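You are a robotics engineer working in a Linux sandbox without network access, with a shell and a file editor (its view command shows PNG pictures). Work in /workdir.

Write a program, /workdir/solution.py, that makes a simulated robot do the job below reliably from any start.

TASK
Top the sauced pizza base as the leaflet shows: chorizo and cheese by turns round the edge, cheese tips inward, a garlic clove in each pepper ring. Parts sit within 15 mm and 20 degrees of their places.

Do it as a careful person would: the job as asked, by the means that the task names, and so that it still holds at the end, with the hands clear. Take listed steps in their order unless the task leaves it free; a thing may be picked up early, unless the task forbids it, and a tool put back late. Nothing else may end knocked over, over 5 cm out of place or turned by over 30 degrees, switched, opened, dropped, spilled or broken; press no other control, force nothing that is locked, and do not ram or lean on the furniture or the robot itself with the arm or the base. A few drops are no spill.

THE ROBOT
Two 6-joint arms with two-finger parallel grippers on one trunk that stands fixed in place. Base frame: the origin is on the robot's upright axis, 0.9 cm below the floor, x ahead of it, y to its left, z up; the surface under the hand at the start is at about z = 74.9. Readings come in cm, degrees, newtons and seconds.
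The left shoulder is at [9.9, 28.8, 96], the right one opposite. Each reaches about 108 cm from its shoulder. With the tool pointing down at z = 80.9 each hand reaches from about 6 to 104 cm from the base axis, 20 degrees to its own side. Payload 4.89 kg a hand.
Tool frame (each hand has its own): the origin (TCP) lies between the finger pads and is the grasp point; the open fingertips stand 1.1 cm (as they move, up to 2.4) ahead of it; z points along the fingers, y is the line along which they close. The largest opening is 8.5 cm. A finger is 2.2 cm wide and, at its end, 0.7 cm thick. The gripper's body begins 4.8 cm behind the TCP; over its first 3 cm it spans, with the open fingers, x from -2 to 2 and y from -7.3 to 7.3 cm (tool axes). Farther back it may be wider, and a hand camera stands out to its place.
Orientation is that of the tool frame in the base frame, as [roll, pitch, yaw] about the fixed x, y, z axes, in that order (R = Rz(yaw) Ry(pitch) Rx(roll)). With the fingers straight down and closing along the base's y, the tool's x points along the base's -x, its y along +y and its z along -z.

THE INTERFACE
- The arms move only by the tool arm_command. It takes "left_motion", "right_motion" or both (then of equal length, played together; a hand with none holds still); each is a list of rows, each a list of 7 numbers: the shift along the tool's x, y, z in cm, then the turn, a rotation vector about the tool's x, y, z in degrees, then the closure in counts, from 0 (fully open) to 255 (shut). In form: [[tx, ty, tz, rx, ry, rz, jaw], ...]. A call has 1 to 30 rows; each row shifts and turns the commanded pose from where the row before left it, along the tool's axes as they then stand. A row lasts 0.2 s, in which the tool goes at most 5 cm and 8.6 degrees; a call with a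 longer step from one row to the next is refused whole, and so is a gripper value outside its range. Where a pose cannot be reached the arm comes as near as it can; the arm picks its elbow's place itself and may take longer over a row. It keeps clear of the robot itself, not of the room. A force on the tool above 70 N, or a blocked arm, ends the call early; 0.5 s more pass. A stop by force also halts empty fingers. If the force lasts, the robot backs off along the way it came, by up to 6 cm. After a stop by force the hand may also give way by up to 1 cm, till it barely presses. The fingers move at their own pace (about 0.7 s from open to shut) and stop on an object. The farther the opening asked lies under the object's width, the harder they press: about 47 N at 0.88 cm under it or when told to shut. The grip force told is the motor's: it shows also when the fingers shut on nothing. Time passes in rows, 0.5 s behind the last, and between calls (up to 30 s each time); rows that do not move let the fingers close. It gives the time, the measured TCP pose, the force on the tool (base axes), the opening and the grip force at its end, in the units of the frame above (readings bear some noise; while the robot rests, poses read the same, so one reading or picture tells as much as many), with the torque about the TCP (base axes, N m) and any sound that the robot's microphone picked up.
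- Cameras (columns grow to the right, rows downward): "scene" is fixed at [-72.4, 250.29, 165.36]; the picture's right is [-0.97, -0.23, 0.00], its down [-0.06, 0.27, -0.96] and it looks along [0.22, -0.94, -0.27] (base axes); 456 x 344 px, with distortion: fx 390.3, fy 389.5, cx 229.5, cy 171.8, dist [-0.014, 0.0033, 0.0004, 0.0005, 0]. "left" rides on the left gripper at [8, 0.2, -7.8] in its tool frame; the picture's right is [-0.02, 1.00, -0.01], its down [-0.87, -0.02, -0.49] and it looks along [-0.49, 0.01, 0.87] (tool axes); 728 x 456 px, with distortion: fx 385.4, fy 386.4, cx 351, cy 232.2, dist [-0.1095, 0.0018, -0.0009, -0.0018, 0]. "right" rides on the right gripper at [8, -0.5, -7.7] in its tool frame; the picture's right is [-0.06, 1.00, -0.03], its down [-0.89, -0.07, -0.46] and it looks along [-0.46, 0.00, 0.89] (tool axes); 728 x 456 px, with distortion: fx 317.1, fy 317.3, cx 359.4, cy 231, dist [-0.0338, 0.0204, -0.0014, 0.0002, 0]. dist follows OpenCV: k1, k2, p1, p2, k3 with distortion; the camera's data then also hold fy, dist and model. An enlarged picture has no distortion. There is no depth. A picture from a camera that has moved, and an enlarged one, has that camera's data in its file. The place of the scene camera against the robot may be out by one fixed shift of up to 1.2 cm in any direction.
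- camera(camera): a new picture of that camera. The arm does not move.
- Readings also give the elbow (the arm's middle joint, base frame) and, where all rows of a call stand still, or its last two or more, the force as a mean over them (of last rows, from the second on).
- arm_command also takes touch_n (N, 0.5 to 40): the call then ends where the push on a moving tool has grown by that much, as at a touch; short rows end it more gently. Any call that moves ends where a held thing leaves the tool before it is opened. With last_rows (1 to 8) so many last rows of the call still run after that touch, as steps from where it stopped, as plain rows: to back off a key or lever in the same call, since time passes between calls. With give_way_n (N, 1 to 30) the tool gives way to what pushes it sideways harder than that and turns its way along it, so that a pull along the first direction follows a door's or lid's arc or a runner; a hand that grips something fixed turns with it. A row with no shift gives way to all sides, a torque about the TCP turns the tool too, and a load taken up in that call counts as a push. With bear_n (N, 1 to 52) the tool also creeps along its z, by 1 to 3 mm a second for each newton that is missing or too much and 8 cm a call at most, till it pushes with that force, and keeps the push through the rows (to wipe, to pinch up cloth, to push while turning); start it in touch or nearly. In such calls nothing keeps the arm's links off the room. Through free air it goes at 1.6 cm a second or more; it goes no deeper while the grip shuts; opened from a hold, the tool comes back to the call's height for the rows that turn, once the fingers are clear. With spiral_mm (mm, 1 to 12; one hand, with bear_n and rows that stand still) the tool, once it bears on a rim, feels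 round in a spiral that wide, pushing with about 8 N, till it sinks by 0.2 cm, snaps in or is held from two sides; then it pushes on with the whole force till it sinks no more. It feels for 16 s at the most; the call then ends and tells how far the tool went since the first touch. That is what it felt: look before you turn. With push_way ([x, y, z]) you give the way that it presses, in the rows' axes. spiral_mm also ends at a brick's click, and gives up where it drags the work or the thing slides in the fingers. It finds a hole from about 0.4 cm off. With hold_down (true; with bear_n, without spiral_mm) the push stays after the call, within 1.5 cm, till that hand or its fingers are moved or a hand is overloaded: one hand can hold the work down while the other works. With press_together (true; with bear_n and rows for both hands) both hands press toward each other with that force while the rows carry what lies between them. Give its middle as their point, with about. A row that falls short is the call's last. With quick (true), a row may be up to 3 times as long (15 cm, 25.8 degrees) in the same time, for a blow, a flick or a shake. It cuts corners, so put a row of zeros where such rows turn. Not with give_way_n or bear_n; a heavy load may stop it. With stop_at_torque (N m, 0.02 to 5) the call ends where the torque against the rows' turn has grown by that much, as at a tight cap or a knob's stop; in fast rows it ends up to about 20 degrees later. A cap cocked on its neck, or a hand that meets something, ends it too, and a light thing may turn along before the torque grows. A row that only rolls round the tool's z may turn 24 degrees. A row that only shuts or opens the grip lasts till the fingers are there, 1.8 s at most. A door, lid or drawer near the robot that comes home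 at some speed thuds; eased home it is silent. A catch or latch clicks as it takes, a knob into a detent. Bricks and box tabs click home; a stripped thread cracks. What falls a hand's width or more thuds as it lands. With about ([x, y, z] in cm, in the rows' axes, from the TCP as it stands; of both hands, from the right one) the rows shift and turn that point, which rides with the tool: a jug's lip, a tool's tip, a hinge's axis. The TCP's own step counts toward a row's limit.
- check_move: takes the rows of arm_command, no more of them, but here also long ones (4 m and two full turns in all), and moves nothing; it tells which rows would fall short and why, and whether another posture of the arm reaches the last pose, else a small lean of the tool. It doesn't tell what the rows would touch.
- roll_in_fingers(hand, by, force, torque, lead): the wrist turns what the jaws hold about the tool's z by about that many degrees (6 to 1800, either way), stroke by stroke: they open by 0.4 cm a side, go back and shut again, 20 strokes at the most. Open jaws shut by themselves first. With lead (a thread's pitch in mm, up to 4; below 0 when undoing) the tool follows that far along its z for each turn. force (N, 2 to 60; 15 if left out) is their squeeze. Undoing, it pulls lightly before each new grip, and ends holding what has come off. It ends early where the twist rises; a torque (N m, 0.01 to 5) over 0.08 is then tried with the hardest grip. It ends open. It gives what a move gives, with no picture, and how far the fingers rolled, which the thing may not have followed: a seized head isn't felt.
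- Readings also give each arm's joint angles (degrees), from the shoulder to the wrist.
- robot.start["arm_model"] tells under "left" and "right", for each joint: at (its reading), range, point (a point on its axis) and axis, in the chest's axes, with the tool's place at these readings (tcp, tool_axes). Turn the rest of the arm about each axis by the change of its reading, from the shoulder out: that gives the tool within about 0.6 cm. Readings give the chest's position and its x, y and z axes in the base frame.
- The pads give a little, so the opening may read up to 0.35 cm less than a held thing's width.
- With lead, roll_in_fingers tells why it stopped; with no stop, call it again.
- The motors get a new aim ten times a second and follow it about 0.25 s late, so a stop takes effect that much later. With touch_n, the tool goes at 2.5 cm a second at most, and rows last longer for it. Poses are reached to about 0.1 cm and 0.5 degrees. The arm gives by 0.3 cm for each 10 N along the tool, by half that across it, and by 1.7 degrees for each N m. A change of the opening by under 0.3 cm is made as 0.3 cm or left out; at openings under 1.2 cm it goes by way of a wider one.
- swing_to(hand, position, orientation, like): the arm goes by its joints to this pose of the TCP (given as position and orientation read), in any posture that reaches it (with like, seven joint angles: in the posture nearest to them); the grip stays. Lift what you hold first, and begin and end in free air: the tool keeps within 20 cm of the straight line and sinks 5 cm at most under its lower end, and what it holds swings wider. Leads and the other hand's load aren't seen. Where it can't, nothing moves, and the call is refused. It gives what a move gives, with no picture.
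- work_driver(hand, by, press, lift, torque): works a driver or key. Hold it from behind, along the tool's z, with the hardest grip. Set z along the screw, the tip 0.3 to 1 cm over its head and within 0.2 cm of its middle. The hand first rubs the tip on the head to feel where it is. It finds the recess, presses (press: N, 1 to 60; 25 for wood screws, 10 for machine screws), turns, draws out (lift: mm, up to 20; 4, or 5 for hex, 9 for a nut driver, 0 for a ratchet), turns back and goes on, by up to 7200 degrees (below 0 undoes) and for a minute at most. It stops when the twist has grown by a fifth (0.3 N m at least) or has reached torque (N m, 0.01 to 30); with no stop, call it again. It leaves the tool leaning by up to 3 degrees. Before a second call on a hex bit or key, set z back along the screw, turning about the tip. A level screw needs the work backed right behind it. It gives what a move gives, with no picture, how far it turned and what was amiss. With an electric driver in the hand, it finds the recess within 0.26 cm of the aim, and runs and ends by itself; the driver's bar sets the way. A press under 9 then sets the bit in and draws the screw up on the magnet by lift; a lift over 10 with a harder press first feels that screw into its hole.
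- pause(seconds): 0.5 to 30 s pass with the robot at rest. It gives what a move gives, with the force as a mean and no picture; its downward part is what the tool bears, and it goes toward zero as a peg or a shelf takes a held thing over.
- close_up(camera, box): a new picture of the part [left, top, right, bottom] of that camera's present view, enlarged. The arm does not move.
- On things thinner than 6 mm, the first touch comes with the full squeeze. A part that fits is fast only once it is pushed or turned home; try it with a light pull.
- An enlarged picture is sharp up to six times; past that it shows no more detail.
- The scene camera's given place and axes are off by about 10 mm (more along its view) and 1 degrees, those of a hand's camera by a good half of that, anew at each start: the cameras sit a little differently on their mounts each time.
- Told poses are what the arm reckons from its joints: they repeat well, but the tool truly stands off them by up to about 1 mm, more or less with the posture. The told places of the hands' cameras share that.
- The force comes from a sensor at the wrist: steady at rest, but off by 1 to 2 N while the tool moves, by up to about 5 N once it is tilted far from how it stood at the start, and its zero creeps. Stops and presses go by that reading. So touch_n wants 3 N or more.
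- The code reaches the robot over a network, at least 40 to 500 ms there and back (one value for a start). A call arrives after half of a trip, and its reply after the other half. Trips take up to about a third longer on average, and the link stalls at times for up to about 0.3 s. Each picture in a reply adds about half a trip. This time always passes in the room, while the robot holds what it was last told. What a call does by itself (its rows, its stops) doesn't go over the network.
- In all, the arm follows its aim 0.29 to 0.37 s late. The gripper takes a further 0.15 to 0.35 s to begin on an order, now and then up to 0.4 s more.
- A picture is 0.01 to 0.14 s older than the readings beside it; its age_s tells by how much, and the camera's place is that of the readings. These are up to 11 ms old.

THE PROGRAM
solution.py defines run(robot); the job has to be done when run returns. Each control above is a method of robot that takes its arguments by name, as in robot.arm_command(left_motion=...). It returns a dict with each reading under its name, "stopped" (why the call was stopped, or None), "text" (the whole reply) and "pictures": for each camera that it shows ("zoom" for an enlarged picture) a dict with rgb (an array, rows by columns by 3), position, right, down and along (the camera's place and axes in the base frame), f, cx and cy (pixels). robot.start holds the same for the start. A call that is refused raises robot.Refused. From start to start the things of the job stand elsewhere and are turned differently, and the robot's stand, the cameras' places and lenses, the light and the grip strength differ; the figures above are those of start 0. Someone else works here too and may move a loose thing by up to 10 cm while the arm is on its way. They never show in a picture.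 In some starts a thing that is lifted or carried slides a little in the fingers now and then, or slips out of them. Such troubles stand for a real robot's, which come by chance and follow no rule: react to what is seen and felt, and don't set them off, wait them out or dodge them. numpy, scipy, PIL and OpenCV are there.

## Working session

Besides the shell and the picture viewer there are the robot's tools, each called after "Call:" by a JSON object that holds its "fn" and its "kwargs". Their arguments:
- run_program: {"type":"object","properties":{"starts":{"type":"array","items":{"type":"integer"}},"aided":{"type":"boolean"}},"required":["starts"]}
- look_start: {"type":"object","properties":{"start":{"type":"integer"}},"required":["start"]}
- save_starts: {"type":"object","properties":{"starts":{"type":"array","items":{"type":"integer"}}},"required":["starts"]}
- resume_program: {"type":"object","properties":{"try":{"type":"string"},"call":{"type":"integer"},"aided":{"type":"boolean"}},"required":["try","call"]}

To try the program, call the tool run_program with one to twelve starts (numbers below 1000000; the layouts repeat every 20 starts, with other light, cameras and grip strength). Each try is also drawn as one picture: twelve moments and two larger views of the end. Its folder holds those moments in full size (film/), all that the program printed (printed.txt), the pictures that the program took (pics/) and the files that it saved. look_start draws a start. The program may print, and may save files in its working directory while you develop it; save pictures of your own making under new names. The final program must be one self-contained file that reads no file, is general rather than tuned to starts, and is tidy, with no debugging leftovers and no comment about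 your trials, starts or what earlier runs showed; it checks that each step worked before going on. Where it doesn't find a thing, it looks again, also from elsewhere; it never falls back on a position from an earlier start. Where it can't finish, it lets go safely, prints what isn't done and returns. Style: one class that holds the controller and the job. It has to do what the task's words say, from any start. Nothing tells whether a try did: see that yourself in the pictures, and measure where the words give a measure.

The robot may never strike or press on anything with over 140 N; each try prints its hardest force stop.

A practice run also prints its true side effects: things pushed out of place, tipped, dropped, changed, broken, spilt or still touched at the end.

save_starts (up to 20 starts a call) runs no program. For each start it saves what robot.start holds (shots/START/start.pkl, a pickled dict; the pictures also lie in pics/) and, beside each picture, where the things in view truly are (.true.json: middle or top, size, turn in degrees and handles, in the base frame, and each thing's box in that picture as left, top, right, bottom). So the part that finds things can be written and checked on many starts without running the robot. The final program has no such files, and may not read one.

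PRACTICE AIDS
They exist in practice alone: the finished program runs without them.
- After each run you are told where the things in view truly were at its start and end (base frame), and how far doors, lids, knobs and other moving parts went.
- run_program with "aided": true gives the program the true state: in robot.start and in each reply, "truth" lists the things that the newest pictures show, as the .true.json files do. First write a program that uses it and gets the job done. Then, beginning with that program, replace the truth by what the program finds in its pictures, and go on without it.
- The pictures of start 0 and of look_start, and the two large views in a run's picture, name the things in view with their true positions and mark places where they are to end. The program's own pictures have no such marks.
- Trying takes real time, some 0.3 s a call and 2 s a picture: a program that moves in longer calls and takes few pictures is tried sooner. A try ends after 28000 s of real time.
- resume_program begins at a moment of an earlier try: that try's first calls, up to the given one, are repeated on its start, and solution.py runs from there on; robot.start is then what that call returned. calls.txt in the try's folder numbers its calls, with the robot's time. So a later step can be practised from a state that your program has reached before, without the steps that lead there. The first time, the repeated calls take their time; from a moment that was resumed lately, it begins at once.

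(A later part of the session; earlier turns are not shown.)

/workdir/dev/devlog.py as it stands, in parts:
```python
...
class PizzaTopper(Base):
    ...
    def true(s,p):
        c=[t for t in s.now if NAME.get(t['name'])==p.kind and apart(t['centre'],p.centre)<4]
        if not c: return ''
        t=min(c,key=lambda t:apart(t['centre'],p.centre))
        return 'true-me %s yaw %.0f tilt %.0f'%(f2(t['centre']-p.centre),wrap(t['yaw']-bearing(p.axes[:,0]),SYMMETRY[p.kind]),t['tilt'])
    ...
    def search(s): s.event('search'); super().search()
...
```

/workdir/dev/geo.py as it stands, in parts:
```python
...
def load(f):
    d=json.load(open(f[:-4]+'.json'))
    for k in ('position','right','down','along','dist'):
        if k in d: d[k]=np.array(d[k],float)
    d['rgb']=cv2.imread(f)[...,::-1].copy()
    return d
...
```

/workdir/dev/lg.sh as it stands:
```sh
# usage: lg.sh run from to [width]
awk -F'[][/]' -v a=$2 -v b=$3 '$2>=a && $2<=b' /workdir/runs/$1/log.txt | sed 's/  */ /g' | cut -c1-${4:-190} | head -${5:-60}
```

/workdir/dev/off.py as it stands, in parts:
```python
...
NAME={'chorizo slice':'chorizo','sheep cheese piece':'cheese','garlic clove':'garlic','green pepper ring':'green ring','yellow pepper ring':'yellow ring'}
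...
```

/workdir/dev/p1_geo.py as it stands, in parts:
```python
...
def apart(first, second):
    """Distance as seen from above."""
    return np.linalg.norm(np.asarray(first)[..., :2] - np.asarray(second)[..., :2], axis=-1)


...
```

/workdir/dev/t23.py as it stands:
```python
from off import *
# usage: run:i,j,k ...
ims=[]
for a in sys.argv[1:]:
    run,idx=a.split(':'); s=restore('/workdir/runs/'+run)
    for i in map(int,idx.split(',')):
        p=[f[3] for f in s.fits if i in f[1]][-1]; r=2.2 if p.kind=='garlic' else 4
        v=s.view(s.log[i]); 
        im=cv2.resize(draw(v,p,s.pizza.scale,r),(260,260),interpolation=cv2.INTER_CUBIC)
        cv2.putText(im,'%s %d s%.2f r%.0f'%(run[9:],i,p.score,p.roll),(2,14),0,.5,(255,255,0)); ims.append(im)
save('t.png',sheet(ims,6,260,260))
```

View /workdir/dev/t.png

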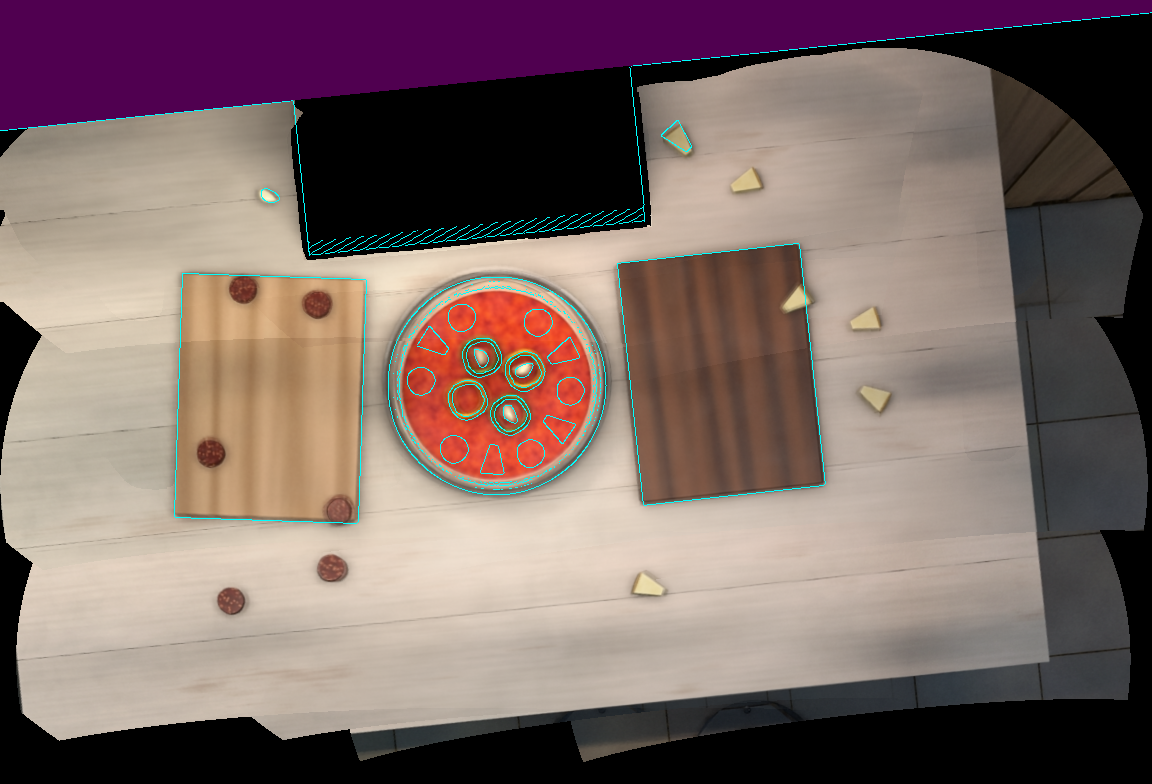

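```bash
cd /workdir/dev; sh lg.sh 018_start16 625 660 170 30; sh lg.sh 018_start16 728 745 170 30;  sh lg.sh 018_start16 778 792 170 30; echo; grep "gap ask" ../runs/018_start16/log.txt | tr -s ' ' | tr '\n' ';' | cut -c1-1500
```

```text
[627/220] fit level 1 cheese (68.7 2.3 75.2) d (-0.03 0.09 0.00) yaw -124 (-0) tilt 0 score 0.78 true-me (0.05 -0.01 0.02) yaw -0 tilt 0
[631/222] fit thorough 2 cheese (104.4 -13.0 74.0) d (0.04 0.04 0.00) yaw 38 (1) tilt 0 score 0.61 true-me (0.02 -0.03 -0.02) yaw 0 tilt 0
[631/222] PLAN cheese right to 90.0 cost 180 grasp 130 dir 90 w 2.72 rooms 0.45 0.45 leans 45 45 t 1.0
[633/223] fit level 1 cheese (104.4 -13.0 74.0) d (0.04 -0.07 0.00) yaw 37 (-0) tilt 0 score 0.54 true-me (-0.02 0.04 -0.02) yaw 1 tilt 0
[636/224] fit level 1 cheese (104.4 -13.0 74.0) d (0.02 -0.08 0.00) yaw 38 (-0) tilt 0 score 0.69 true-me (-0.00 0.05 -0.02) yaw 0 tilt 0
[639/225] fit level 1 cheese (105.0 -13.5 78.5) d (0.68 -0.59 0.00) yaw 142 (104) tilt 0 score 0.44 true-me (-0.65 0.50 -4.49) yaw -104 tilt 0
[639/225] holds False F 0.1
[639/225] !! lost cheese (104.0 -13.2 80.7)
[640/225] lower left -0.09 (-0.4 -1.0 0.5)
[646/227] fit thorough 2 cheese (104.4 -12.9 74.0) d (-0.01 0.03 0.00) yaw 38 (0) tilt 0 score 0.60 true-me (0.03 -0.07 -0.02) yaw -0 tilt 0
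[646/227] PLAN cheese right to 90.0 cost 232 grasp 130 dir 105 w 2.71 rooms 0.30 0.45 leans 45 45 t 1.1
[648/228] fit level 1 cheese (104.4 -13.0 74.0) d (0.03 -0.05 0.00) yaw 38 (-0) tilt 0 score 0.53 true-me (0.00 -0.02 -0.02) yaw -0 tilt 0
[651/229] fit level 1 cheese (104.4 -13.0 74.0) d (0.04 -0.04 0.00) yaw 38 (0) tilt 0 score 0.52 true-me (-0.01 -0.02 -0.02) yaw -0 tilt 0
[654/230] fit level 1 cheese (104.3 -12.3 78.6) d (-0.09 0.69 0.00) yaw -67 (-106) tilt 0 score 0.56 true-me (0.11 -0.74 -4.55) yaw 106 tilt 0
[654/230] holds True F 0.0
[656/231] fit level 1 cheese (70.3 18.2 79.7) d (0.80 0.17 0.00) yaw 110 (-6) tilt 0 score 0.00 
[656/231] holds False F 0.3
[656/231] !! lost cheese (70.0 18.2 82.0)
[656/231] !! search
[732/261] fit thorough 2 cheese (104.5 -12.9 74.0) d (0.04 0.06 0.00) yaw 39 (0) tilt 0 score 0.63 true-me (-0.06 -0.11 -0.02) yaw -0 tilt 0
[732/261] PLAN cheese right to 90.0 cost 233 grasp 130 dir 90 w 2.72 rooms 0.30 0.45 leans 45 45 t 0.9
[734/262] fit level 1 cheese (104.5 -13.0 74.0) d (-0.00 -0.10 0.00) yaw 38 (-1) tilt 0 score 0.56 true-me (-0.06 -0.01 -0.02) yaw 1 tilt 0
[737/263] fit level 1 cheese (104.5 -13.0 74.0) d (0.02 -0.09 0.00) yaw 39 (-0) tilt 0 score 0.64 true-me (-0.07 -0.02 -0.02) yaw -0 tilt 0
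[740/264] fit level 1 cheese (103.9 -12.9 78.5) d (-0.56 -0.09 0.00) yaw 40 (0) tilt 0 score 0.37 true-me (0.49 0.04 -4.49) yaw 0 tilt 0
[740/264] holds True F 0.1
[742/265] fit level 1 cheese (70.5 17.7 79.7) d (0.77 -0.48 0.00) yaw 105 (-11) tilt 0 score 0.00 
[742/265] holds False F 0.1
[742/265] !! lost cheese (70.0 17.8 81.9)
[742/265] !! search
[780/283] fit thorough 2 cheese (104.4 -12.9 74.0) d (0.11 0.04 0.00) yaw 40 (1) tilt 0 score 0.63 true-me (-0.04 -0.04 -0.02) yaw 0 tilt 0
[780/283] PLAN cheese right to 90.0 cost 258 grasp 130 dir 105 w 2.71 rooms 0.15 0.45 leans 45 45 t 0.8
[782/284] fit level 1 cheese (104.4 -12.9 74.0) d (-0.02 -0.04 0.00) yaw 40 (-0) tilt 0 score 0.54 true-me (-0.01 -0.00 -0.02) yaw 0 tilt 0
[784/284] lower left 0.10 (-0.4 -0.8 0.1)
[785/285] fit level 1 cheese (104.4 -12.9 74.0) d (0.01 -0.07 0.00) yaw 40 (0) tilt 0 score 0.51 true-me (-0.05 0.03 -0.02) yaw 0 tilt 0
[788/286] fit level 1 cheese (104.4 -12.2 78.6) d (-0.15 0.62 0.00) yaw -66 (-106) tilt 0 score 0.52 true-me (0.15 -0.69 -4.62) yaw 106 tilt 0
[788/286] holds True F 0.1
[790/287] fit level 1 cheese (70.6 17.8 79.8) d (0.97 -0.28 0.00) yaw 105 (-11) tilt 0 score 0.00 
[790/287] holds False F 0.1
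[790/287] !! lost cheese (70.1 18.3 82.0)
[790/287] !! search

[183/78] gap ask 1.17 got 1.27 F 3.0;[199/82] gap ask 1.17 got 1.27 F 2.6;[219/88] gap ask 1.17 got 1.24 F 4.3;[341/129] gap ask 2.05 got 2.04 F 0.7;[470/162] gap ask 3.12 got 3.17 F 0.8;[490/170] gap ask 3.12 got 3.17 F 0.7;[510/178] gap ask 3.11 got 3.00 F 1.3;[529/185] gap ask 3.11 got 3.12 F 1.3;[549/193] gap ask 3.12 got 3.17 F 0.9;[569/201] gap ask 3.11 got 3.00 F 0.8;[593/210] gap ask 3.39 got 3.48 F 4.2;[619/218] gap ask 3.39 got 3.52 F 3.0;[700/251] gap ask 3.39 got 3.52 F 3.3;[719/257] gap ask 3.39 got 3.52 F 4.4;[942/354] gap ask 3.39 got 3.48 F 4.3;
```

```bash
cd /workdir/dev; sh lg.sh 018_start19 438 560 165 70
```

```text
[440/165] fit thorough 2 cheese (104.1 -30.2 75.1) d (-0.01 0.01 0.00) yaw -22 (-0) tilt 0 score 0.66 true-me (0.05 0.09 -0.04) yaw -0 tilt 0
[440/165] PLAN cheese right to 30.0 cost 93 grasp 79 dir 90 w 2.80 rooms 0.90 0.90 leans 30 30 t 1.0
[442/166] fit level 1 cheese (104.2 -30.2 75.1) d (0.02 -0.01 0.00) yaw -22 (-0) tilt 0 score 0.63 true-me (0.03 0.10 -0.04) yaw 0 tilt 0
[445/167] fit level 1 cheese (104.1 -30.2 75.1) d (-0.05 0.01 0.00) yaw -23 (-1) tilt 0 score 0.51 true-me (0.10 0.08 -0.04) yaw 1 tilt 0
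[448/168] fit level 1 cheese (104.2 -30.5 79.7) d (0.11 -0.36 0.00) yaw -1 (21) tilt 0 score 0.15 true-me (-0.04 0.41 -4.57) yaw -21 tilt 0
[448/168] holds False F 0.0
[448/168] !! lost cheese (104.6 -30.4 82.1)
[449/168] lower left 0.10 (-0.1 -0.3 2.6)
[455/170] fit thorough 2 cheese (71.4 -45.7 75.1) d (-0.05 0.04 0.00) yaw -2 (0) tilt 0 score 0.70 true-me (-0.04 0.07 -0.04) yaw -1 tilt 0
[455/170] PLAN cheese right to 330.0 cost 34 grasp 2 dir 0 w 3.53 rooms 1.30 0.30 leans 15 15 t 0.1
[457/171] fit level 1 cheese (71.5 -45.7 75.1) d (0.05 -0.05 0.00) yaw -2 (0) tilt 0 score 0.68 true-me (-0.09 0.12 -0.04) yaw -1 tilt 0
[460/172] fit level 1 cheese (71.5 -45.7 75.1) d (0.06 -0.04 0.00) yaw -3 (-0) tilt 0 score 0.64 true-me (-0.10 0.11 -0.04) yaw -0 tilt 0
[461/172] gap ask 3.38 got 3.51 F 3.3
[462/172] holds True F 2.5
[463/172] holds True F 2.9
[469/174] fit level 1 cheese (89.2 1.4 76.3) d (0.12 -0.05 0.00) yaw -14 (0) tilt 0 score 0.76 true-me (-0.02 0.09 -0.09) yaw 0 tilt 0
[473/176] fit thorough 2 cheese (60.1 -11.0 75.1) d (-0.01 -0.06 0.00) yaw -16 (-1) tilt 0 score 0.70 true-me (0.00 0.03 -0.04) yaw 0 tilt 0
[473/176] PLAN cheese left to 30.0 cost 32 grasp 0 dir 0 w 3.53 rooms 1.30 0.30 leans 0 0 t 0.1
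[476/177] fit level 1 cheese (60.0 -11.0 75.1) d (-0.09 0.02 0.00) yaw -16 (0) tilt 0 score 0.68 true-me (0.10 0.00 -0.04) yaw -0 tilt 0
[479/178] fit level 1 cheese (60.0 -11.0 75.1) d (-0.07 0.06 0.00) yaw -15 (1) tilt 0 score 0.67 true-me (0.08 -0.04 -0.04) yaw -1 tilt 0
[480/178] gap ask 3.38 got 3.51 F 6.5
[481/178] holds True F 6.2
[482/178] holds True F 6.4
[488/180] fit level 1 cheese (86.7 10.3 76.3) d (0.03 0.06 0.00) yaw 46 (0) tilt 0 score 0.77 true-me (0.01 0.07 -0.09) yaw 0 tilt 0
[493/182] fit thorough 2 cheese (104.2 -30.2 75.1) d (0.08 0.03 0.00) yaw -22 (-0) tilt 0 score 0.67 true-me (-0.03 0.07 -0.04) yaw -0 tilt 0
[493/182] PLAN cheese right to 90.0 cost 135 grasp 79 dir 90 w 2.80 rooms 0.90 0.90 leans 30 30 t 1.0
[495/183] fit level 1 cheese (104.2 -30.2 75.1) d (-0.06 -0.02 0.00) yaw -22 (0) tilt 0 score 0.63 true-me (0.03 0.09 -0.04) yaw -0 tilt 0
[498/184] fit level 1 cheese (104.1 -30.2 75.1) d (-0.11 -0.02 0.00) yaw -23 (-1) tilt 0 score 0.48 true-me (0.08 0.08 -0.04) yaw 1 tilt 0
[501/185] fit level 1 cheese (104.4 -30.3 79.6) d (0.22 -0.19 0.00) yaw -1 (21) tilt 0 score 0.17 true-me (-0.22 0.20 -4.51) yaw -20 tilt 0
[501/185] holds False F 0.0
[501/185] !! lost cheese (104.7 -30.3 82.0)
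[508/187] fit thorough 2 cheese (60.3 1.9 75.1) d (0.04 -0.04 0.00) yaw 115 (-0) tilt 0 score 0.65 true-me (0.02 0.05 -0.04) yaw 0 tilt 0
[508/187] PLAN cheese right to 90.0 cost 50 grasp 0 dir 0 w 3.53 rooms 1.30 0.15 leans 0 0 t 1.2
[510/188] fit level 1 cheese (60.3 1.8 75.1) d (-0.02 -0.02 0.00) yaw 115 (0) tilt 0 score 0.66 true-me (0.05 0.07 -0.04) yaw -0 tilt 0
[513/189] fit level 1 cheese (60.3 1.8 75.1) d (0.01 -0.05 0.00) yaw 114 (-1) tilt 0 score 0.59 true-me (0.01 0.09 -0.04) yaw 1 tilt 0
[514/189] gap ask 3.38 got 3.48 F 20.9
[515/189] STOP stopped in row 6 (right hand): the held thing left the tool; the commanded pose is now the measured one
[516/190] fit level 1 cheese (59.3 1.6 78.5) d (-1.02 -0.30 0.00) yaw -139 (105) tilt 0 score 0.21 true-me (1.03 0.32 -3.37) yaw -105 tilt 0
[516/190] holds False F 0.1
[516/190] !! lost cheese (60.3 1.9 80.6)
[517/190] STOP stopped in row 15 (right hand): the force on the tool changed by as much as was asked; the commanded pose now lies on the row's line, as far
[517/190] lower left 0.57 (-0.4 0.1 1.0)
[517/190] !! touch
[524/192] fit thorough 2 cheese (60.3 2.0 75.1) d (0.02 0.12 0.00) yaw 116 (1) tilt 0 score 0.69 true-me (0.00 0.03 -0.04) yaw 0 tilt 0
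[524/192] PLAN cheese right to 270.0 cost 80 grasp 72 dir 90 w 2.80 rooms 1.30 1.30 leans 15 15 t 1.3
[526/193] fit level 1 cheese (60.4 2.0 75.1) d (0.06 -0.00 0.00) yaw 116 (-0) tilt 0 score 0.72 true-me (-0.05 0.03 -0.04) yaw 0 tilt 0
[529/194] fit level 1 cheese (60.3 2.0 75.1) d (0.04 0.01 0.00) yaw 116 (0) tilt 0 score 0.71 true-me (-0.04 0.02 -0.04) yaw 0 tilt 0
[530/194] gap ask 2.61 got 2.76 F 4.4
[531/194] holds True F 4.8
[533/194] holds True F 4.7
[535/195] lower left -0.09 (-0.7 -0.7 0.9)
[539/196] fit level 1 cheese (82.7 -5.1 76.3) d (0.04 -0.02 0.00) yaw -74 (0) tilt 0 score 0.77 true-me (-0.03 -0.01 -0.09) yaw 0 tilt 0
[543/198] fit thorough 2 cheese (104.3 -30.3 75.1) d (0.06 -0.09 0.00) yaw -22 (0) tilt 0 score 0.67 true-me (0.01 0.06 -0.04) yaw 1 tilt 0
[543/198] PLAN cheese right to 90.0 cost 175 grasp 79 dir 90 w 2.80 rooms 0.90 0.90 leans 30 30 t 0.8
[545/199] fit level 1 cheese (104.3 -30.3 75.1) d (-0.02 -0.02 0.00) yaw -21 (0) tilt 0 score 0.63 true-me (0.03 0.08 -0.04) yaw 0 tilt 0
[548/200] fit level 1 cheese (104.2 -30.3 75.1) d (-0.07 -0.00 0.00) yaw -23 (-1) tilt 0 score 0.51 true-me (0.08 0.06 -0.04) yaw 2 tilt 0
[551/201] fit level 1 cheese (104.5 -30.3 79.6) d (0.22 -0.07 0.00) yaw -2 (19) tilt 0 score 0.11 true-me (-0.19 0.13 -4.52) yaw -20 tilt 0
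[551/201] holds False F 0.1
[551/201] !! lost cheese (104.8 -30.4 82.0)
[558/203] fit thorough 2 cheese (104.3 -30.3 75.1) d (0.04 -0.02 0.00) yaw -22 (-0) tilt 0 score 0.67 true-me (-0.03 0.08 -0.04) yaw -0 tilt 0
[558/203] PLAN cheese right to REST cost 139 grasp 20 dir 0 w 3.53 rooms 0.65 0.65 leans 45 45 t 0.8
[560/204] fit level 1 cheese (104.3 -30.3 75.1) d (0.01 0.02 0.00) yaw -22 (-0) tilt 0 score 0.69 true-me (-0.04 0.06 -0.04) yaw 0 tilt 0
```

```bash
cd /workdir/runs; grep -il "broken\|dent" */printed.txt */calls.txt 2>/dev/null | head; cat 018_start19/printed.txt | cut -c1-400; grep -h "gap ask" 018*/log.txt | awk '{print int($NF)}' | sort -n | uniq -c | tr '\n' ';'; sed -n '512,518p' 018_start19/calls.txt | cut -c1-300; cd ../dev; sh lg.sh 018_start4 585 700 150 40; grep '!!' ../runs/018_start4/log.txt | tr '\n' ';'
```

```text
[ WARN:0@1118.189] global loadsave.cpp:1063 imwrite_ Unsupported depth image for selected encoder is fallbacked to CV_8U.
TRUE worst (0.36 2.50 0.00)
grip 20.9 force 3.2 real 1118s doubt@162 doubt@192 rest@198 doubt@224 lost@448 lost@501 lost@516 touch@517 lost@551 rest@558
The pizza is topped as the leaflet shows.
     28 0;     27 1;     14 2;     12 3;     17 4;     11 5;     12 6;      6 7;      3 8;      1 9;      1 10;      1 12;      1 14;      1 20;512 1056.0 s arm_command
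513 1056.0 s close_up
514 1058.5 s arm_command
515 1060.1 s arm_command
516 1060.2 s close_up
517 1063.9 s arm_command
518 1065.1 s arm_command
[590/226] fit level 1 cheese (68.5 8.0 75.9) d (-0.03 -0.07 0.00) yaw -105 (-0) tilt 0 score 0.79 true-me (-0.05 0.08 -0.09) yaw -0 tilt 0
[594/228] fit thorough 2 cheese (75.3 0.7 76.8) d (-0.12 -0.86 1.67) yaw -140 (55) tilt 88 score 0.29 
[594/228] fit thorough 2 cheese (69.3 0.8 76.1) d (-0.80 -0.86 1.20) yaw 0 (-168) tilt 88 score 0.34 
[594/228] fit thorough 2 cheese (73.2 1.5 76.2) d (-0.37 0.27 1.43) yaw -83 (86) tilt 53 score 0.00 
[594/228] !! notthere cheese (73.5 1.2 74.8)
[598/230] fit thorough 2 garlic (68.0 1.1 74.8) d (0.14 -0.18 0.00) yaw -170 (2) tilt 0 score 0.14 roll 2 
[598/230] fit thorough 2 cheese (69.0 1.0 75.7) d (-0.24 0.27 -0.35) yaw 2 (2) tilt 78 score 0.26 
[598/230] !! notthere cheese (69.3 0.8 76.1)
[602/232] fit thorough 2 cheese (75.1 1.0 75.8) d (-0.27 0.24 -1.01) yaw 2 (142) tilt 79 score 0.25 
[602/232] !! notthere cheese (75.3 0.7 76.8)
[607/234] fit thorough 2 cheese (68.5 34.4 74.5) d (-0.03 0.22 -0.16) yaw -173 (2) tilt 25 score 0.22 
[607/234] !! notthere cheese (68.5 34.2 74.7)
[607/234] !! search
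[640/250] STOCK che(81,-0)0.63 gar(72,1)0.22 cho(75,19)0.19 gar(70,1)0.18 che(37,-51)0.16 che(75,1)0.08 che(68,34)0.08
[644/252] fit thorough 2 cheese (81.1 -0.2 75.9) d (0.06 0.09 0.00) yaw -48 (0) tilt 0 score 0.61 true-me (-0.06 0.04 -0.05) yaw 0 tilt 0
[644/252] PLAN cheese left to 90.0 cost 80 grasp 70 dir 90 w 3.00 rooms 1.30 0.90 leans 0 0 t 1.2
[647/253] fit level 1 cheese (81.0 -0.3 75.9) d (-0.05 -0.08 0.00) yaw -49 (-0) tilt 0 score 0.70 true-me (-0.01 0.11 -0.05) yaw 1 tilt 0
[650/254] fit level 1 cheese (81.0 -0.3 75.9) d (-0.02 -0.07 0.00) yaw -48 (0) tilt 0 score 0.70 true-me (-0.03 0.11 -0.05) yaw 0 tilt 0
[651/254] gap ask 2.85 got 3.00 F 5.4
[652/254] holds True F 5.5
[653/254] holds True F 6.2
[655/255] STOP stopped in row 19 (left hand): the force on the tool changed by as much as was asked; the commanded pose now lies on the row's line, as
[655/255] lower left -0.01 (0.5 0.2 1.3)
[659/256] fit level 1 cheese (73.5 27.0 75.9) d (-0.01 -0.04 0.00) yaw 77 (2) tilt 0 score 0.79 true-me (0.02 0.08 -0.09) yaw -0 tilt 0
[659/256] INSPECT
[663/258] PIZZA (71.06 17.56 75.45) -14.0 k 0.970 table 74.22
[663/258] fit level 2 green ring (75.2 16.6 75.9) d (0.00 -0.05 0.00) yaw 166 (2) tilt 0 score 0.65 true-me (-0.02 0.04 -0.09) yaw -0 tilt 0
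[663/258] fit level 2 garlic (75.1 16.6 76.0) d (0.02 -0.02 0.00) yaw -14 (0) tilt 0 score 0.79 roll -1 
[663/258] fit level 2 yellow ring (72.0 22.0 75.9) d (0.03 -0.00 0.00) yaw 163 (-1) tilt 0 score 0.68 true-me (-0.01 0.04 -0.09) yaw 0 tilt 0
[663/258] fit level 2 garlic (72.0 21.9 76.0) d (0.04 0.01 0.00) yaw 79 (2) tilt 0 score 0.77 roll -2 true-me (0.03 0.05 -0.03) yaw -3 tilt 0
[663/258] fit level 2 green ring (66.9 18.7 75.9) d (-0.02 0.03 0.00) yaw -11 (3) tilt 0 score 0.62 
[663/258] fit level 2 garlic (66.8 18.8 76.0) d (-0.02 0.04 0.00) yaw 166 (0) tilt 0 score 0.73 roll -2 
[663/258] fit level 2 yellow ring (70.0 13.4 75.9) d (-0.03 0.00 0.00) yaw -14 (-4) tilt 0 score 0.68 
[663/258] fit level 2 garlic (70.0 13.3 76.0) d (-0.03 0.01 0.00) yaw -104 (1) tilt 0 score 0.78 roll -0 true-me (-0.09 0.05 -0.03) yaw -1 tilt 0
[663/258] fit level 2 chorizo (80.9 15.1 75.8) d (-0.00 -0.07 0.00) yaw 71 (-1) tilt 0 score 0.55 true-me (0.00 0.10 -0.04) yaw -2 tilt 0
[663/258] fit level 2 cheese (80.6 20.2 75.9) d (-0.08 -0.01 0.00) yaw 16 (-0) tilt 0 score 0.80 true-me (-0.06 0.02 -0.09) yaw -1 tilt 0
[663/258] fit level 2 chorizo (78.2 24.7 75.8) d (0.08 -0.03 0.00) yaw 77 (-1) tilt 0 score 0.52 true-me (-0.08 0.08 -0.04) yaw -6 tilt 0
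[663/258] fit level 2 cheese (73.6 27.0 75.9) d (0.13 0.01 0.00) yaw 77 (-1) tilt 0 score 0.80 true-me (-0.06 0.06 -0.09) yaw -0 tilt 0
[663/258] fit level 2 chorizo (68.4 27.3 75.8) d (0.08 0.00 0.00) yaw -75 (4) tilt 0 score 0.47 true-me (0.03 0.10 -0.04) yaw -2 tilt 0
[663/258] fit level 2 cheese (64.2 24.4 75.9) d (0.05 0.07 0.00) yaw 135 (-1) tilt 0 score 0.78 true-me (-0.05 -0.00 -0.09) yaw 0 tilt 0
[166/72] !! doubt garlic;[192/80] !! doubt garlic;[203/84] !! doubt garlic;[295/114] !! lost chorizo (61.4 20.1 82.5);[295/114] !! search;[343/136] !! lost chorizo (61.3 20.1 82.5);[343/136] !! search;[509/202] !! doubt cheese;[573/222] !! doubt cheese;[594/228] !! notthere cheese (73.5 1.2 74.8);[598/230] !! notthere cheese (69.3 0.8 76.1);[602/232] !! notthere cheese (75.3 0.7 76.8);[607/234] !! notthere cheese (68.5 34.2 74.7);[607/234] !! search;
```

```bash
cd /workdir/dev; python3 - <<'E'
from off import *
import collections
C=collections.Counter(); N=collections.Counter()
for d in sorted(glob.glob('/workdir/shots/*')):
    T=[]
    for f in glob.glob(d+'/pics/*.true.json'):
        J=json.load(open(f)); J=J if isinstance(J,list) else J.get('things',J)
        for t in J:
            if t['name'] in NAME and not any(u['name']==t['name'] and apart(u['centre'],t['centre'])<1 for u in T): T.append(t)
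    print(d.split('/')[-1],len(T),[(t['name'][:6],round(t['tilt']),np.round(t['centre'][:2]).tolist()) for t in T if t['tilt']>4], 'far',[(t['name'][:3],np.round(t['centre'][:2]).tolist()) for t in T if t['centre'][0]>99])
for d in sorted(glob.glob('/workdir/runs/00[789]*')+glob.glob('/workdir/runs/018*')):
    D=pickle.load(open(d+'/data.pkl','rb')); print(d[14:],[(t['name'][:6],round(t['tilt']),t.get('seen')) for t in D['T'] if t['name'] in NAME and t['tilt']>4 and t.get('seen',0)<30])
E
```

```text
0 16 [('sheep ', 23, [55.0, -22.0]), ('sheep ', 26, [54.0, -32.0])] far []
1 16 [('garlic', 83, [92.0, 37.0])] far [('she', [106.0, -33.0])]
10 16 [('sheep ', 38, [67.0, -52.0])] far [('cho', [101.0, 21.0])]
11 16 [('choriz', 21, [68.0, 12.0])] far []
12 16 [('choriz', 23, [80.0, 24.0])] far []
13 16 [] far [('cho', [101.0, 35.0])]
14 16 [('sheep ', 27, [72.0, -52.0])] far []
15 16 [] far [('she', [107.0, -26.0])]
16 16 [] far [('she', [99.0, -21.0]), ('she', [104.0, -13.0])]
17 16 [] far [('she', [102.0, -23.0])]
18 16 [('sheep ', 48, [82.0, -37.0]), ('green ', 25, [71.0, 45.0])] far []
19 16 [] far [('she', [104.0, -30.0]), ('gar', [103.0, 41.0])]
2 16 [] far []
3 16 [] far []
4 16 [] far []
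5 16 [('choriz', 30, [86.0, 41.0])] far []
6 15 [] far [('she', [108.0, -34.0])]
7 16 [('sheep ', 37, [77.0, -41.0]), ('green ', 14, [61.0, 46.0])] far []
8 16 [] far [('she', [102.0, -30.0]), ('gar', [104.0, 33.0])]
9 16 [] far [('cho', [107.0, 18.0])]
007_start5 [('choriz', 30, 0)]
007_start6 []
008_start101 [('garlic', 168, 0)]
008_start107 [('sheep ', 44, 0), ('green ', 14, 0)]
008_start108 []
008_start109 []
008_start110 [('sheep ', 39, 0)]
008_start111 [('choriz', 21, 0)]
008_start112 [('choriz', 23, 0)]
008_start114 [('sheep ', 27, 0)]
008_start115 []
008_start116 []
008_start118 [('sheep ', 48, 0), ('green ', 25, 0)]
008_start119 []
009_start13 []
009_start2 []
009_start3 []
009_start4 []
018_start1 [('garlic', 83, 0)]
018_start13 []
018_start16 []
018_start19 []
018_start2 []
018_start4 []
018_start5 [('choriz', 30, 0)]
018_start7 [('sheep ', 37, 0), ('green ', 14, 0)]
```

```bash
cd /workdir/runs; grep -B6 -A2 "roll True" 018_start1/log.txt | tr -s ' ' | grep -v "STOCK" | cut -c1-185 | head -70
```

```text
[212/86] fit thorough 2 garlic (54.0 -23.8 74.8) d (0.10 0.07 0.57) yaw -8 (-8) tilt 3 score 0.25 roll -100 true-me (-0.03 -0.25 -0.47) yaw 7 tilt 83
[212/86] !! notthere garlic (53.9 -23.8 74.2)
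[216/88] fit thorough 2 cheese (91.7 -26.0 75.2) d (0.03 0.02 0.00) yaw -137 (0) tilt 0 score 0.60 true-me (-0.02 -0.03 0.15) yaw 1 tilt 0
[216/88] fit thorough 2 garlic (89.1 -19.6 74.2) d (0.02 -0.09 0.00) yaw -178 (0) tilt 0 score 0.32 roll -72 true-me (-0.04 -0.03 0.00) yaw -7 tilt 0
[219/88] bear (42.09 54.08 105.85) (0.0 -0.6 0.2) (89.14 -19.94 77.49) (0.1 -1.2 1.4)
[220/88] bear (42.08 54.08 105.86) (-0.1 -0.5 -0.1) (89.10 -18.46 77.19) (-0.7 -2.2 3.9)
[221/88] !! roll True
[225/90] fit thorough 2 garlic (89.2 -19.6 74.2) d (0.04 -0.83 0.00) yaw 179 (-2) tilt 0 score 0.35 roll -66 true-me (-0.06 0.11 0.00) yaw -4 tilt 0
[225/90] !! roll False
--
[239/93] fit level 1 garlic (54.0 -23.9 74.2) d (0.07 -0.13 0.00) yaw -2 (178) tilt 0 score 0.33 roll -48 true-me (-0.01 -0.15 0.10) yaw 0 tilt 83
[243/95] fit thorough 2 garlic (53.8 -23.9 74.8) d (-0.21 0.07 0.56) yaw 0 (2) tilt 2 score 0.30 roll 92 true-me (0.20 -0.23 -0.46) yaw -2 tilt 83
[247/97] fit thorough 2 garlic (54.0 -23.8 74.5) d (0.20 0.06 -0.21) yaw 4 (4) tilt 2 score 0.31 roll -71 true-me (0.00 -0.29 -0.25) yaw -6 tilt 83
[249/97] lower left -0.13 (0.0 -1.6 2.0)
[250/97] bear (42.08 54.08 105.85) (-0.5 0.0 0.0) (54.07 -23.42 77.56) (0.7 -1.0 4.0)
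[251/97] bear (42.09 54.07 105.85) (-0.5 -0.2 -0.1) (54.10 -24.95 77.44) (0.3 -1.6 2.9)
[252/97] !! roll True
[256/99] fit thorough 2 garlic (53.6 -24.1 74.2) d (-0.43 0.53 -0.35) yaw 171 (166) tilt 0 score 0.29 roll 101 true-me (0.27 -0.04 0.10) yaw -174 tilt 83
[256/99] !! notthere garlic (54.1 -24.6 74.5)
--
[322/126] fit thorough 2 chorizo (81.4 15.5 75.2) d (0.05 0.02 0.00) yaw 37 (-6) tilt 0 score 0.64 true-me (-0.03 -0.17 0.10) yaw -7 tilt 0
[322/126] fit thorough 2 garlic (78.9 15.5 75.4) d (0.76 0.16 0.00) yaw 41 (-149) tilt 0 score 0.11 roll -1 
[322/126] !! notthere garlic (78.1 15.3 75.4)
[327/128] fit thorough 2 garlic (53.8 -23.9 74.8) d (-0.15 -0.00 0.20) yaw -1 (-1) tilt 2 score 0.33 roll 92 true-me (0.15 -0.21 -0.46) yaw -2 tilt 83
[330/128] bear (41.85 53.86 106.02) (0.5 -0.6 0.0) (53.76 -24.36 77.51) (-0.8 -1.5 3.5)
[331/128] bear (41.86 53.85 106.01) (0.6 -0.4 -0.1) (53.77 -22.28 77.43) (-0.8 -1.2 1.1)
[332/128] !! roll True
[336/130] fit thorough 2 garlic (54.3 -24.1 74.6) d (0.55 -1.22 -0.20) yaw 6 (7) tilt 2 score 0.26 roll -68 true-me (0.08 -0.09 -0.37) yaw 3 tilt 96
[336/130] !! notthere garlic (53.8 -22.9 74.8)
[336/130] !! search
[374/148] fit thorough 2 garlic (53.9 -21.4 74.2) d (0.05 0.04 -0.34) yaw -155 (5) tilt 0 score 0.31 roll -129 true-me (-0.07 -0.24 0.00) yaw -1 tilt 167
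[377/148] bear (42.05 53.95 106.19) (0.3 -0.1 0.0) (54.19 -22.01 77.58) (0.0 -0.6 1.5)
[378/148] bear (42.04 53.95 106.19) (0.2 0.0 0.1) (53.04 -19.42 77.38) (-0.6 0.0 2.4)
[379/148] !! roll True
[383/150] fit thorough 2 garlic (53.6 -20.6 74.2) d (0.32 -0.52 0.00) yaw -164 (-9) tilt 0 score 0.20 roll -95 true-me (-0.01 0.01 0.10) yaw 3 tilt 107
[383/150] !! notthere garlic (53.3 -20.1 74.2)
```

```bash
cd /workdir/runs; grep -h -B1 "  holds" 018*/log.txt | grep -A1 "fit level" | grep -v "^--" | tr -s ' ' | paste - - | python3 -c "
import sys,re,collections
D=collections.defaultdict(list)
for l in sys.stdin:
    m=re.search(r'fit level 1 (\w+).*? d \((\S+) (\S+) .*?yaw \S+ \((\S+)\).*?score (\S+)(?: roll \S+)?(?: true-me \(\S+ \S+ (\S+)\))?',l)
    k,dx,dy,yaw,sc,dz=m.groups(); held=dz is not None and abs(float(dz))<1.2
    D[(k if k in('chorizo','cheese','garlic') else 'ring',held)].append((float(sc),round((float(dx)**2+float(dy)**2)**.5,1)))
for k,v in sorted(D.items()): print(k,len(v),sorted(v)[:12] if k[1] else sorted(v), 'maxd',max(d for _,d in v))
"
```

```text
('cheese', False) 17 [(0.0, 0.8), (0.0, 0.9), (0.0, 0.9), (0.0, 0.9), (0.0, 1.0), (0.11, 0.2), (0.15, 0.4), (0.17, 0.3), (0.21, 1.1), (0.21, 1.7), (0.21, 1.7), (0.37, 0.6), (0.43, 0.8), (0.44, 0.9), (0.52, 0.6), (0.52, 0.7), (0.56, 0.7)] maxd 1.7
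('cheese', True) 2 [(0.3, 0.2), (0.5, 0.2)] maxd 0.2
('chorizo', True) 71 [(0.4, 0.2), (0.4, 0.8), (0.43, 0.4), (0.43, 1.1), (0.44, 0.2), (0.44, 0.3), (0.45, 0.1), (0.46, 0.2), (0.46, 0.3), (0.46, 0.9), (0.47, 0.2), (0.47, 0.3)] maxd 1.1
('garlic', False) 15 [(0.0, 2.3), (0.12, 0.6), (0.13, 0.2), (0.13, 1.1), (0.2, 0.5), (0.24, 0.8), (0.34, 1.0), (0.35, 1.5), (0.38, 1.2), (0.38, 1.2), (0.39, 1.1), (0.39, 1.1), (0.4, 1.2), (0.42, 1.1), (0.42, 1.2)] maxd 2.3
('ring', False) 3 [(0.0, 1.0), (0.13, 1.0), (0.16, 0.5)] maxd 1.0
('ring', True) 65 [(0.25, 0.5), (0.26, 0.1), (0.26, 0.3), (0.27, 0.1), (0.27, 0.2), (0.28, 0.1), (0.28, 0.2), (0.28, 0.2), (0.28, 0.2), (0.28, 0.2), (0.28, 0.3), (0.29, 0.2)] maxd 0.5
```

```bash
cd /workdir/dev; sh lg.sh 018_start4 283 296 175 30;  sh lg.sh 018_start4 329 344 175 30 | grep -v STOCK; python3 t23.py 018_start4:112,113,134,135 018_start5:37,38
```

```text
[285/110] fit thorough 2 chorizo (46.4 43.7 74.6) d (0.09 0.10 0.00) yaw 21 (-6) tilt 0 score 0.71 true-me (-0.15 -0.00 -0.00) yaw 3 tilt 0
[285/110] PLAN chorizo left to 180.0 cost 0 grasp 0 dir 90 w 3.55 rooms 1.30 1.30 leans 0 0 t 1.0
[287/111] fit level 1 chorizo (46.4 43.6 74.6) d (-0.06 -0.05 0.00) yaw 50 (-2) tilt 0 score 0.72 true-me (-0.09 0.05 -0.00) yaw 4 tilt 0
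[289/111] lower left 0.10 (0.1 -0.5 0.7)
[290/112] fit level 1 chorizo (46.3 43.6 74.6) d (-0.10 -0.06 0.00) yaw 38 (2) tilt 0 score 0.65 true-me (-0.04 0.06 -0.00) yaw 1 tilt 0
[291/112] gap ask 3.35 got 3.36 F 0.7
[293/113] fit level 1 chorizo (46.2 43.6 79.2) d (-0.30 -0.14 0.00) yaw 57 (6) tilt 0 score 0.46 true-me (0.14 0.11 -0.22) yaw -3 tilt 0
[293/113] holds True F 0.6
[295/114] fit level 1 chorizo (62.4 19.7 80.4) d (1.04 -0.40 0.00) yaw -18 (-4) tilt 1 score 0.43 true-me (-1.20 0.58 -0.26) yaw 7 tilt 0
[295/114] holds False F 0.5
[295/114] !! lost chorizo (61.4 20.1 82.5)
[295/114] !! search
[333/132] fit thorough 2 chorizo (66.0 18.0 76.9) d (-0.77 1.72 0.04) yaw -20 (7) tilt 49 score 0.38 
[333/132] fit thorough 2 chorizo (62.7 20.8 76.0) d (0.01 0.02 0.06) yaw -8 (-7) tilt 15 score 0.50 true-me (0.11 0.01 -0.17) yaw 2 tilt 180
[333/132] PLAN chorizo left to 180.0 cost 2 grasp 0 dir 60 w 3.55 rooms 1.30 1.30 leans 15 0 t 0.7
[335/133] fit level 1 chorizo (62.6 20.9 76.0) d (-0.05 0.12 0.00) yaw -7 (1) tilt 15 score 0.40 true-me (0.17 -0.11 -0.17) yaw 1 tilt 180
[338/134] fit level 1 chorizo (62.5 20.9 76.0) d (-0.15 0.10 0.00) yaw -4 (4) tilt 15 score 0.27 true-me (0.26 -0.10 -0.17) yaw -2 tilt 180
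[339/134] gap ask 3.35 got 3.25 F 0.7
[341/135] fit level 1 chorizo (62.1 21.2 80.4) d (-0.59 0.51 0.00) yaw 1 (-7) tilt 15 score 0.40 true-me (0.63 -0.44 -0.17) yaw -7 tilt 180
[341/135] holds True F 0.7
[343/136] fit level 1 chorizo (62.2 19.8 80.3) d (0.89 -0.28 0.00) yaw 20 (4) tilt 0 score 0.46 true-me (-0.87 0.38 -0.25) yaw -3 tilt 165
[343/136] holds False F 0.9
[343/136] !! lost chorizo (61.3 20.1 82.5)
[343/136] !! search
```

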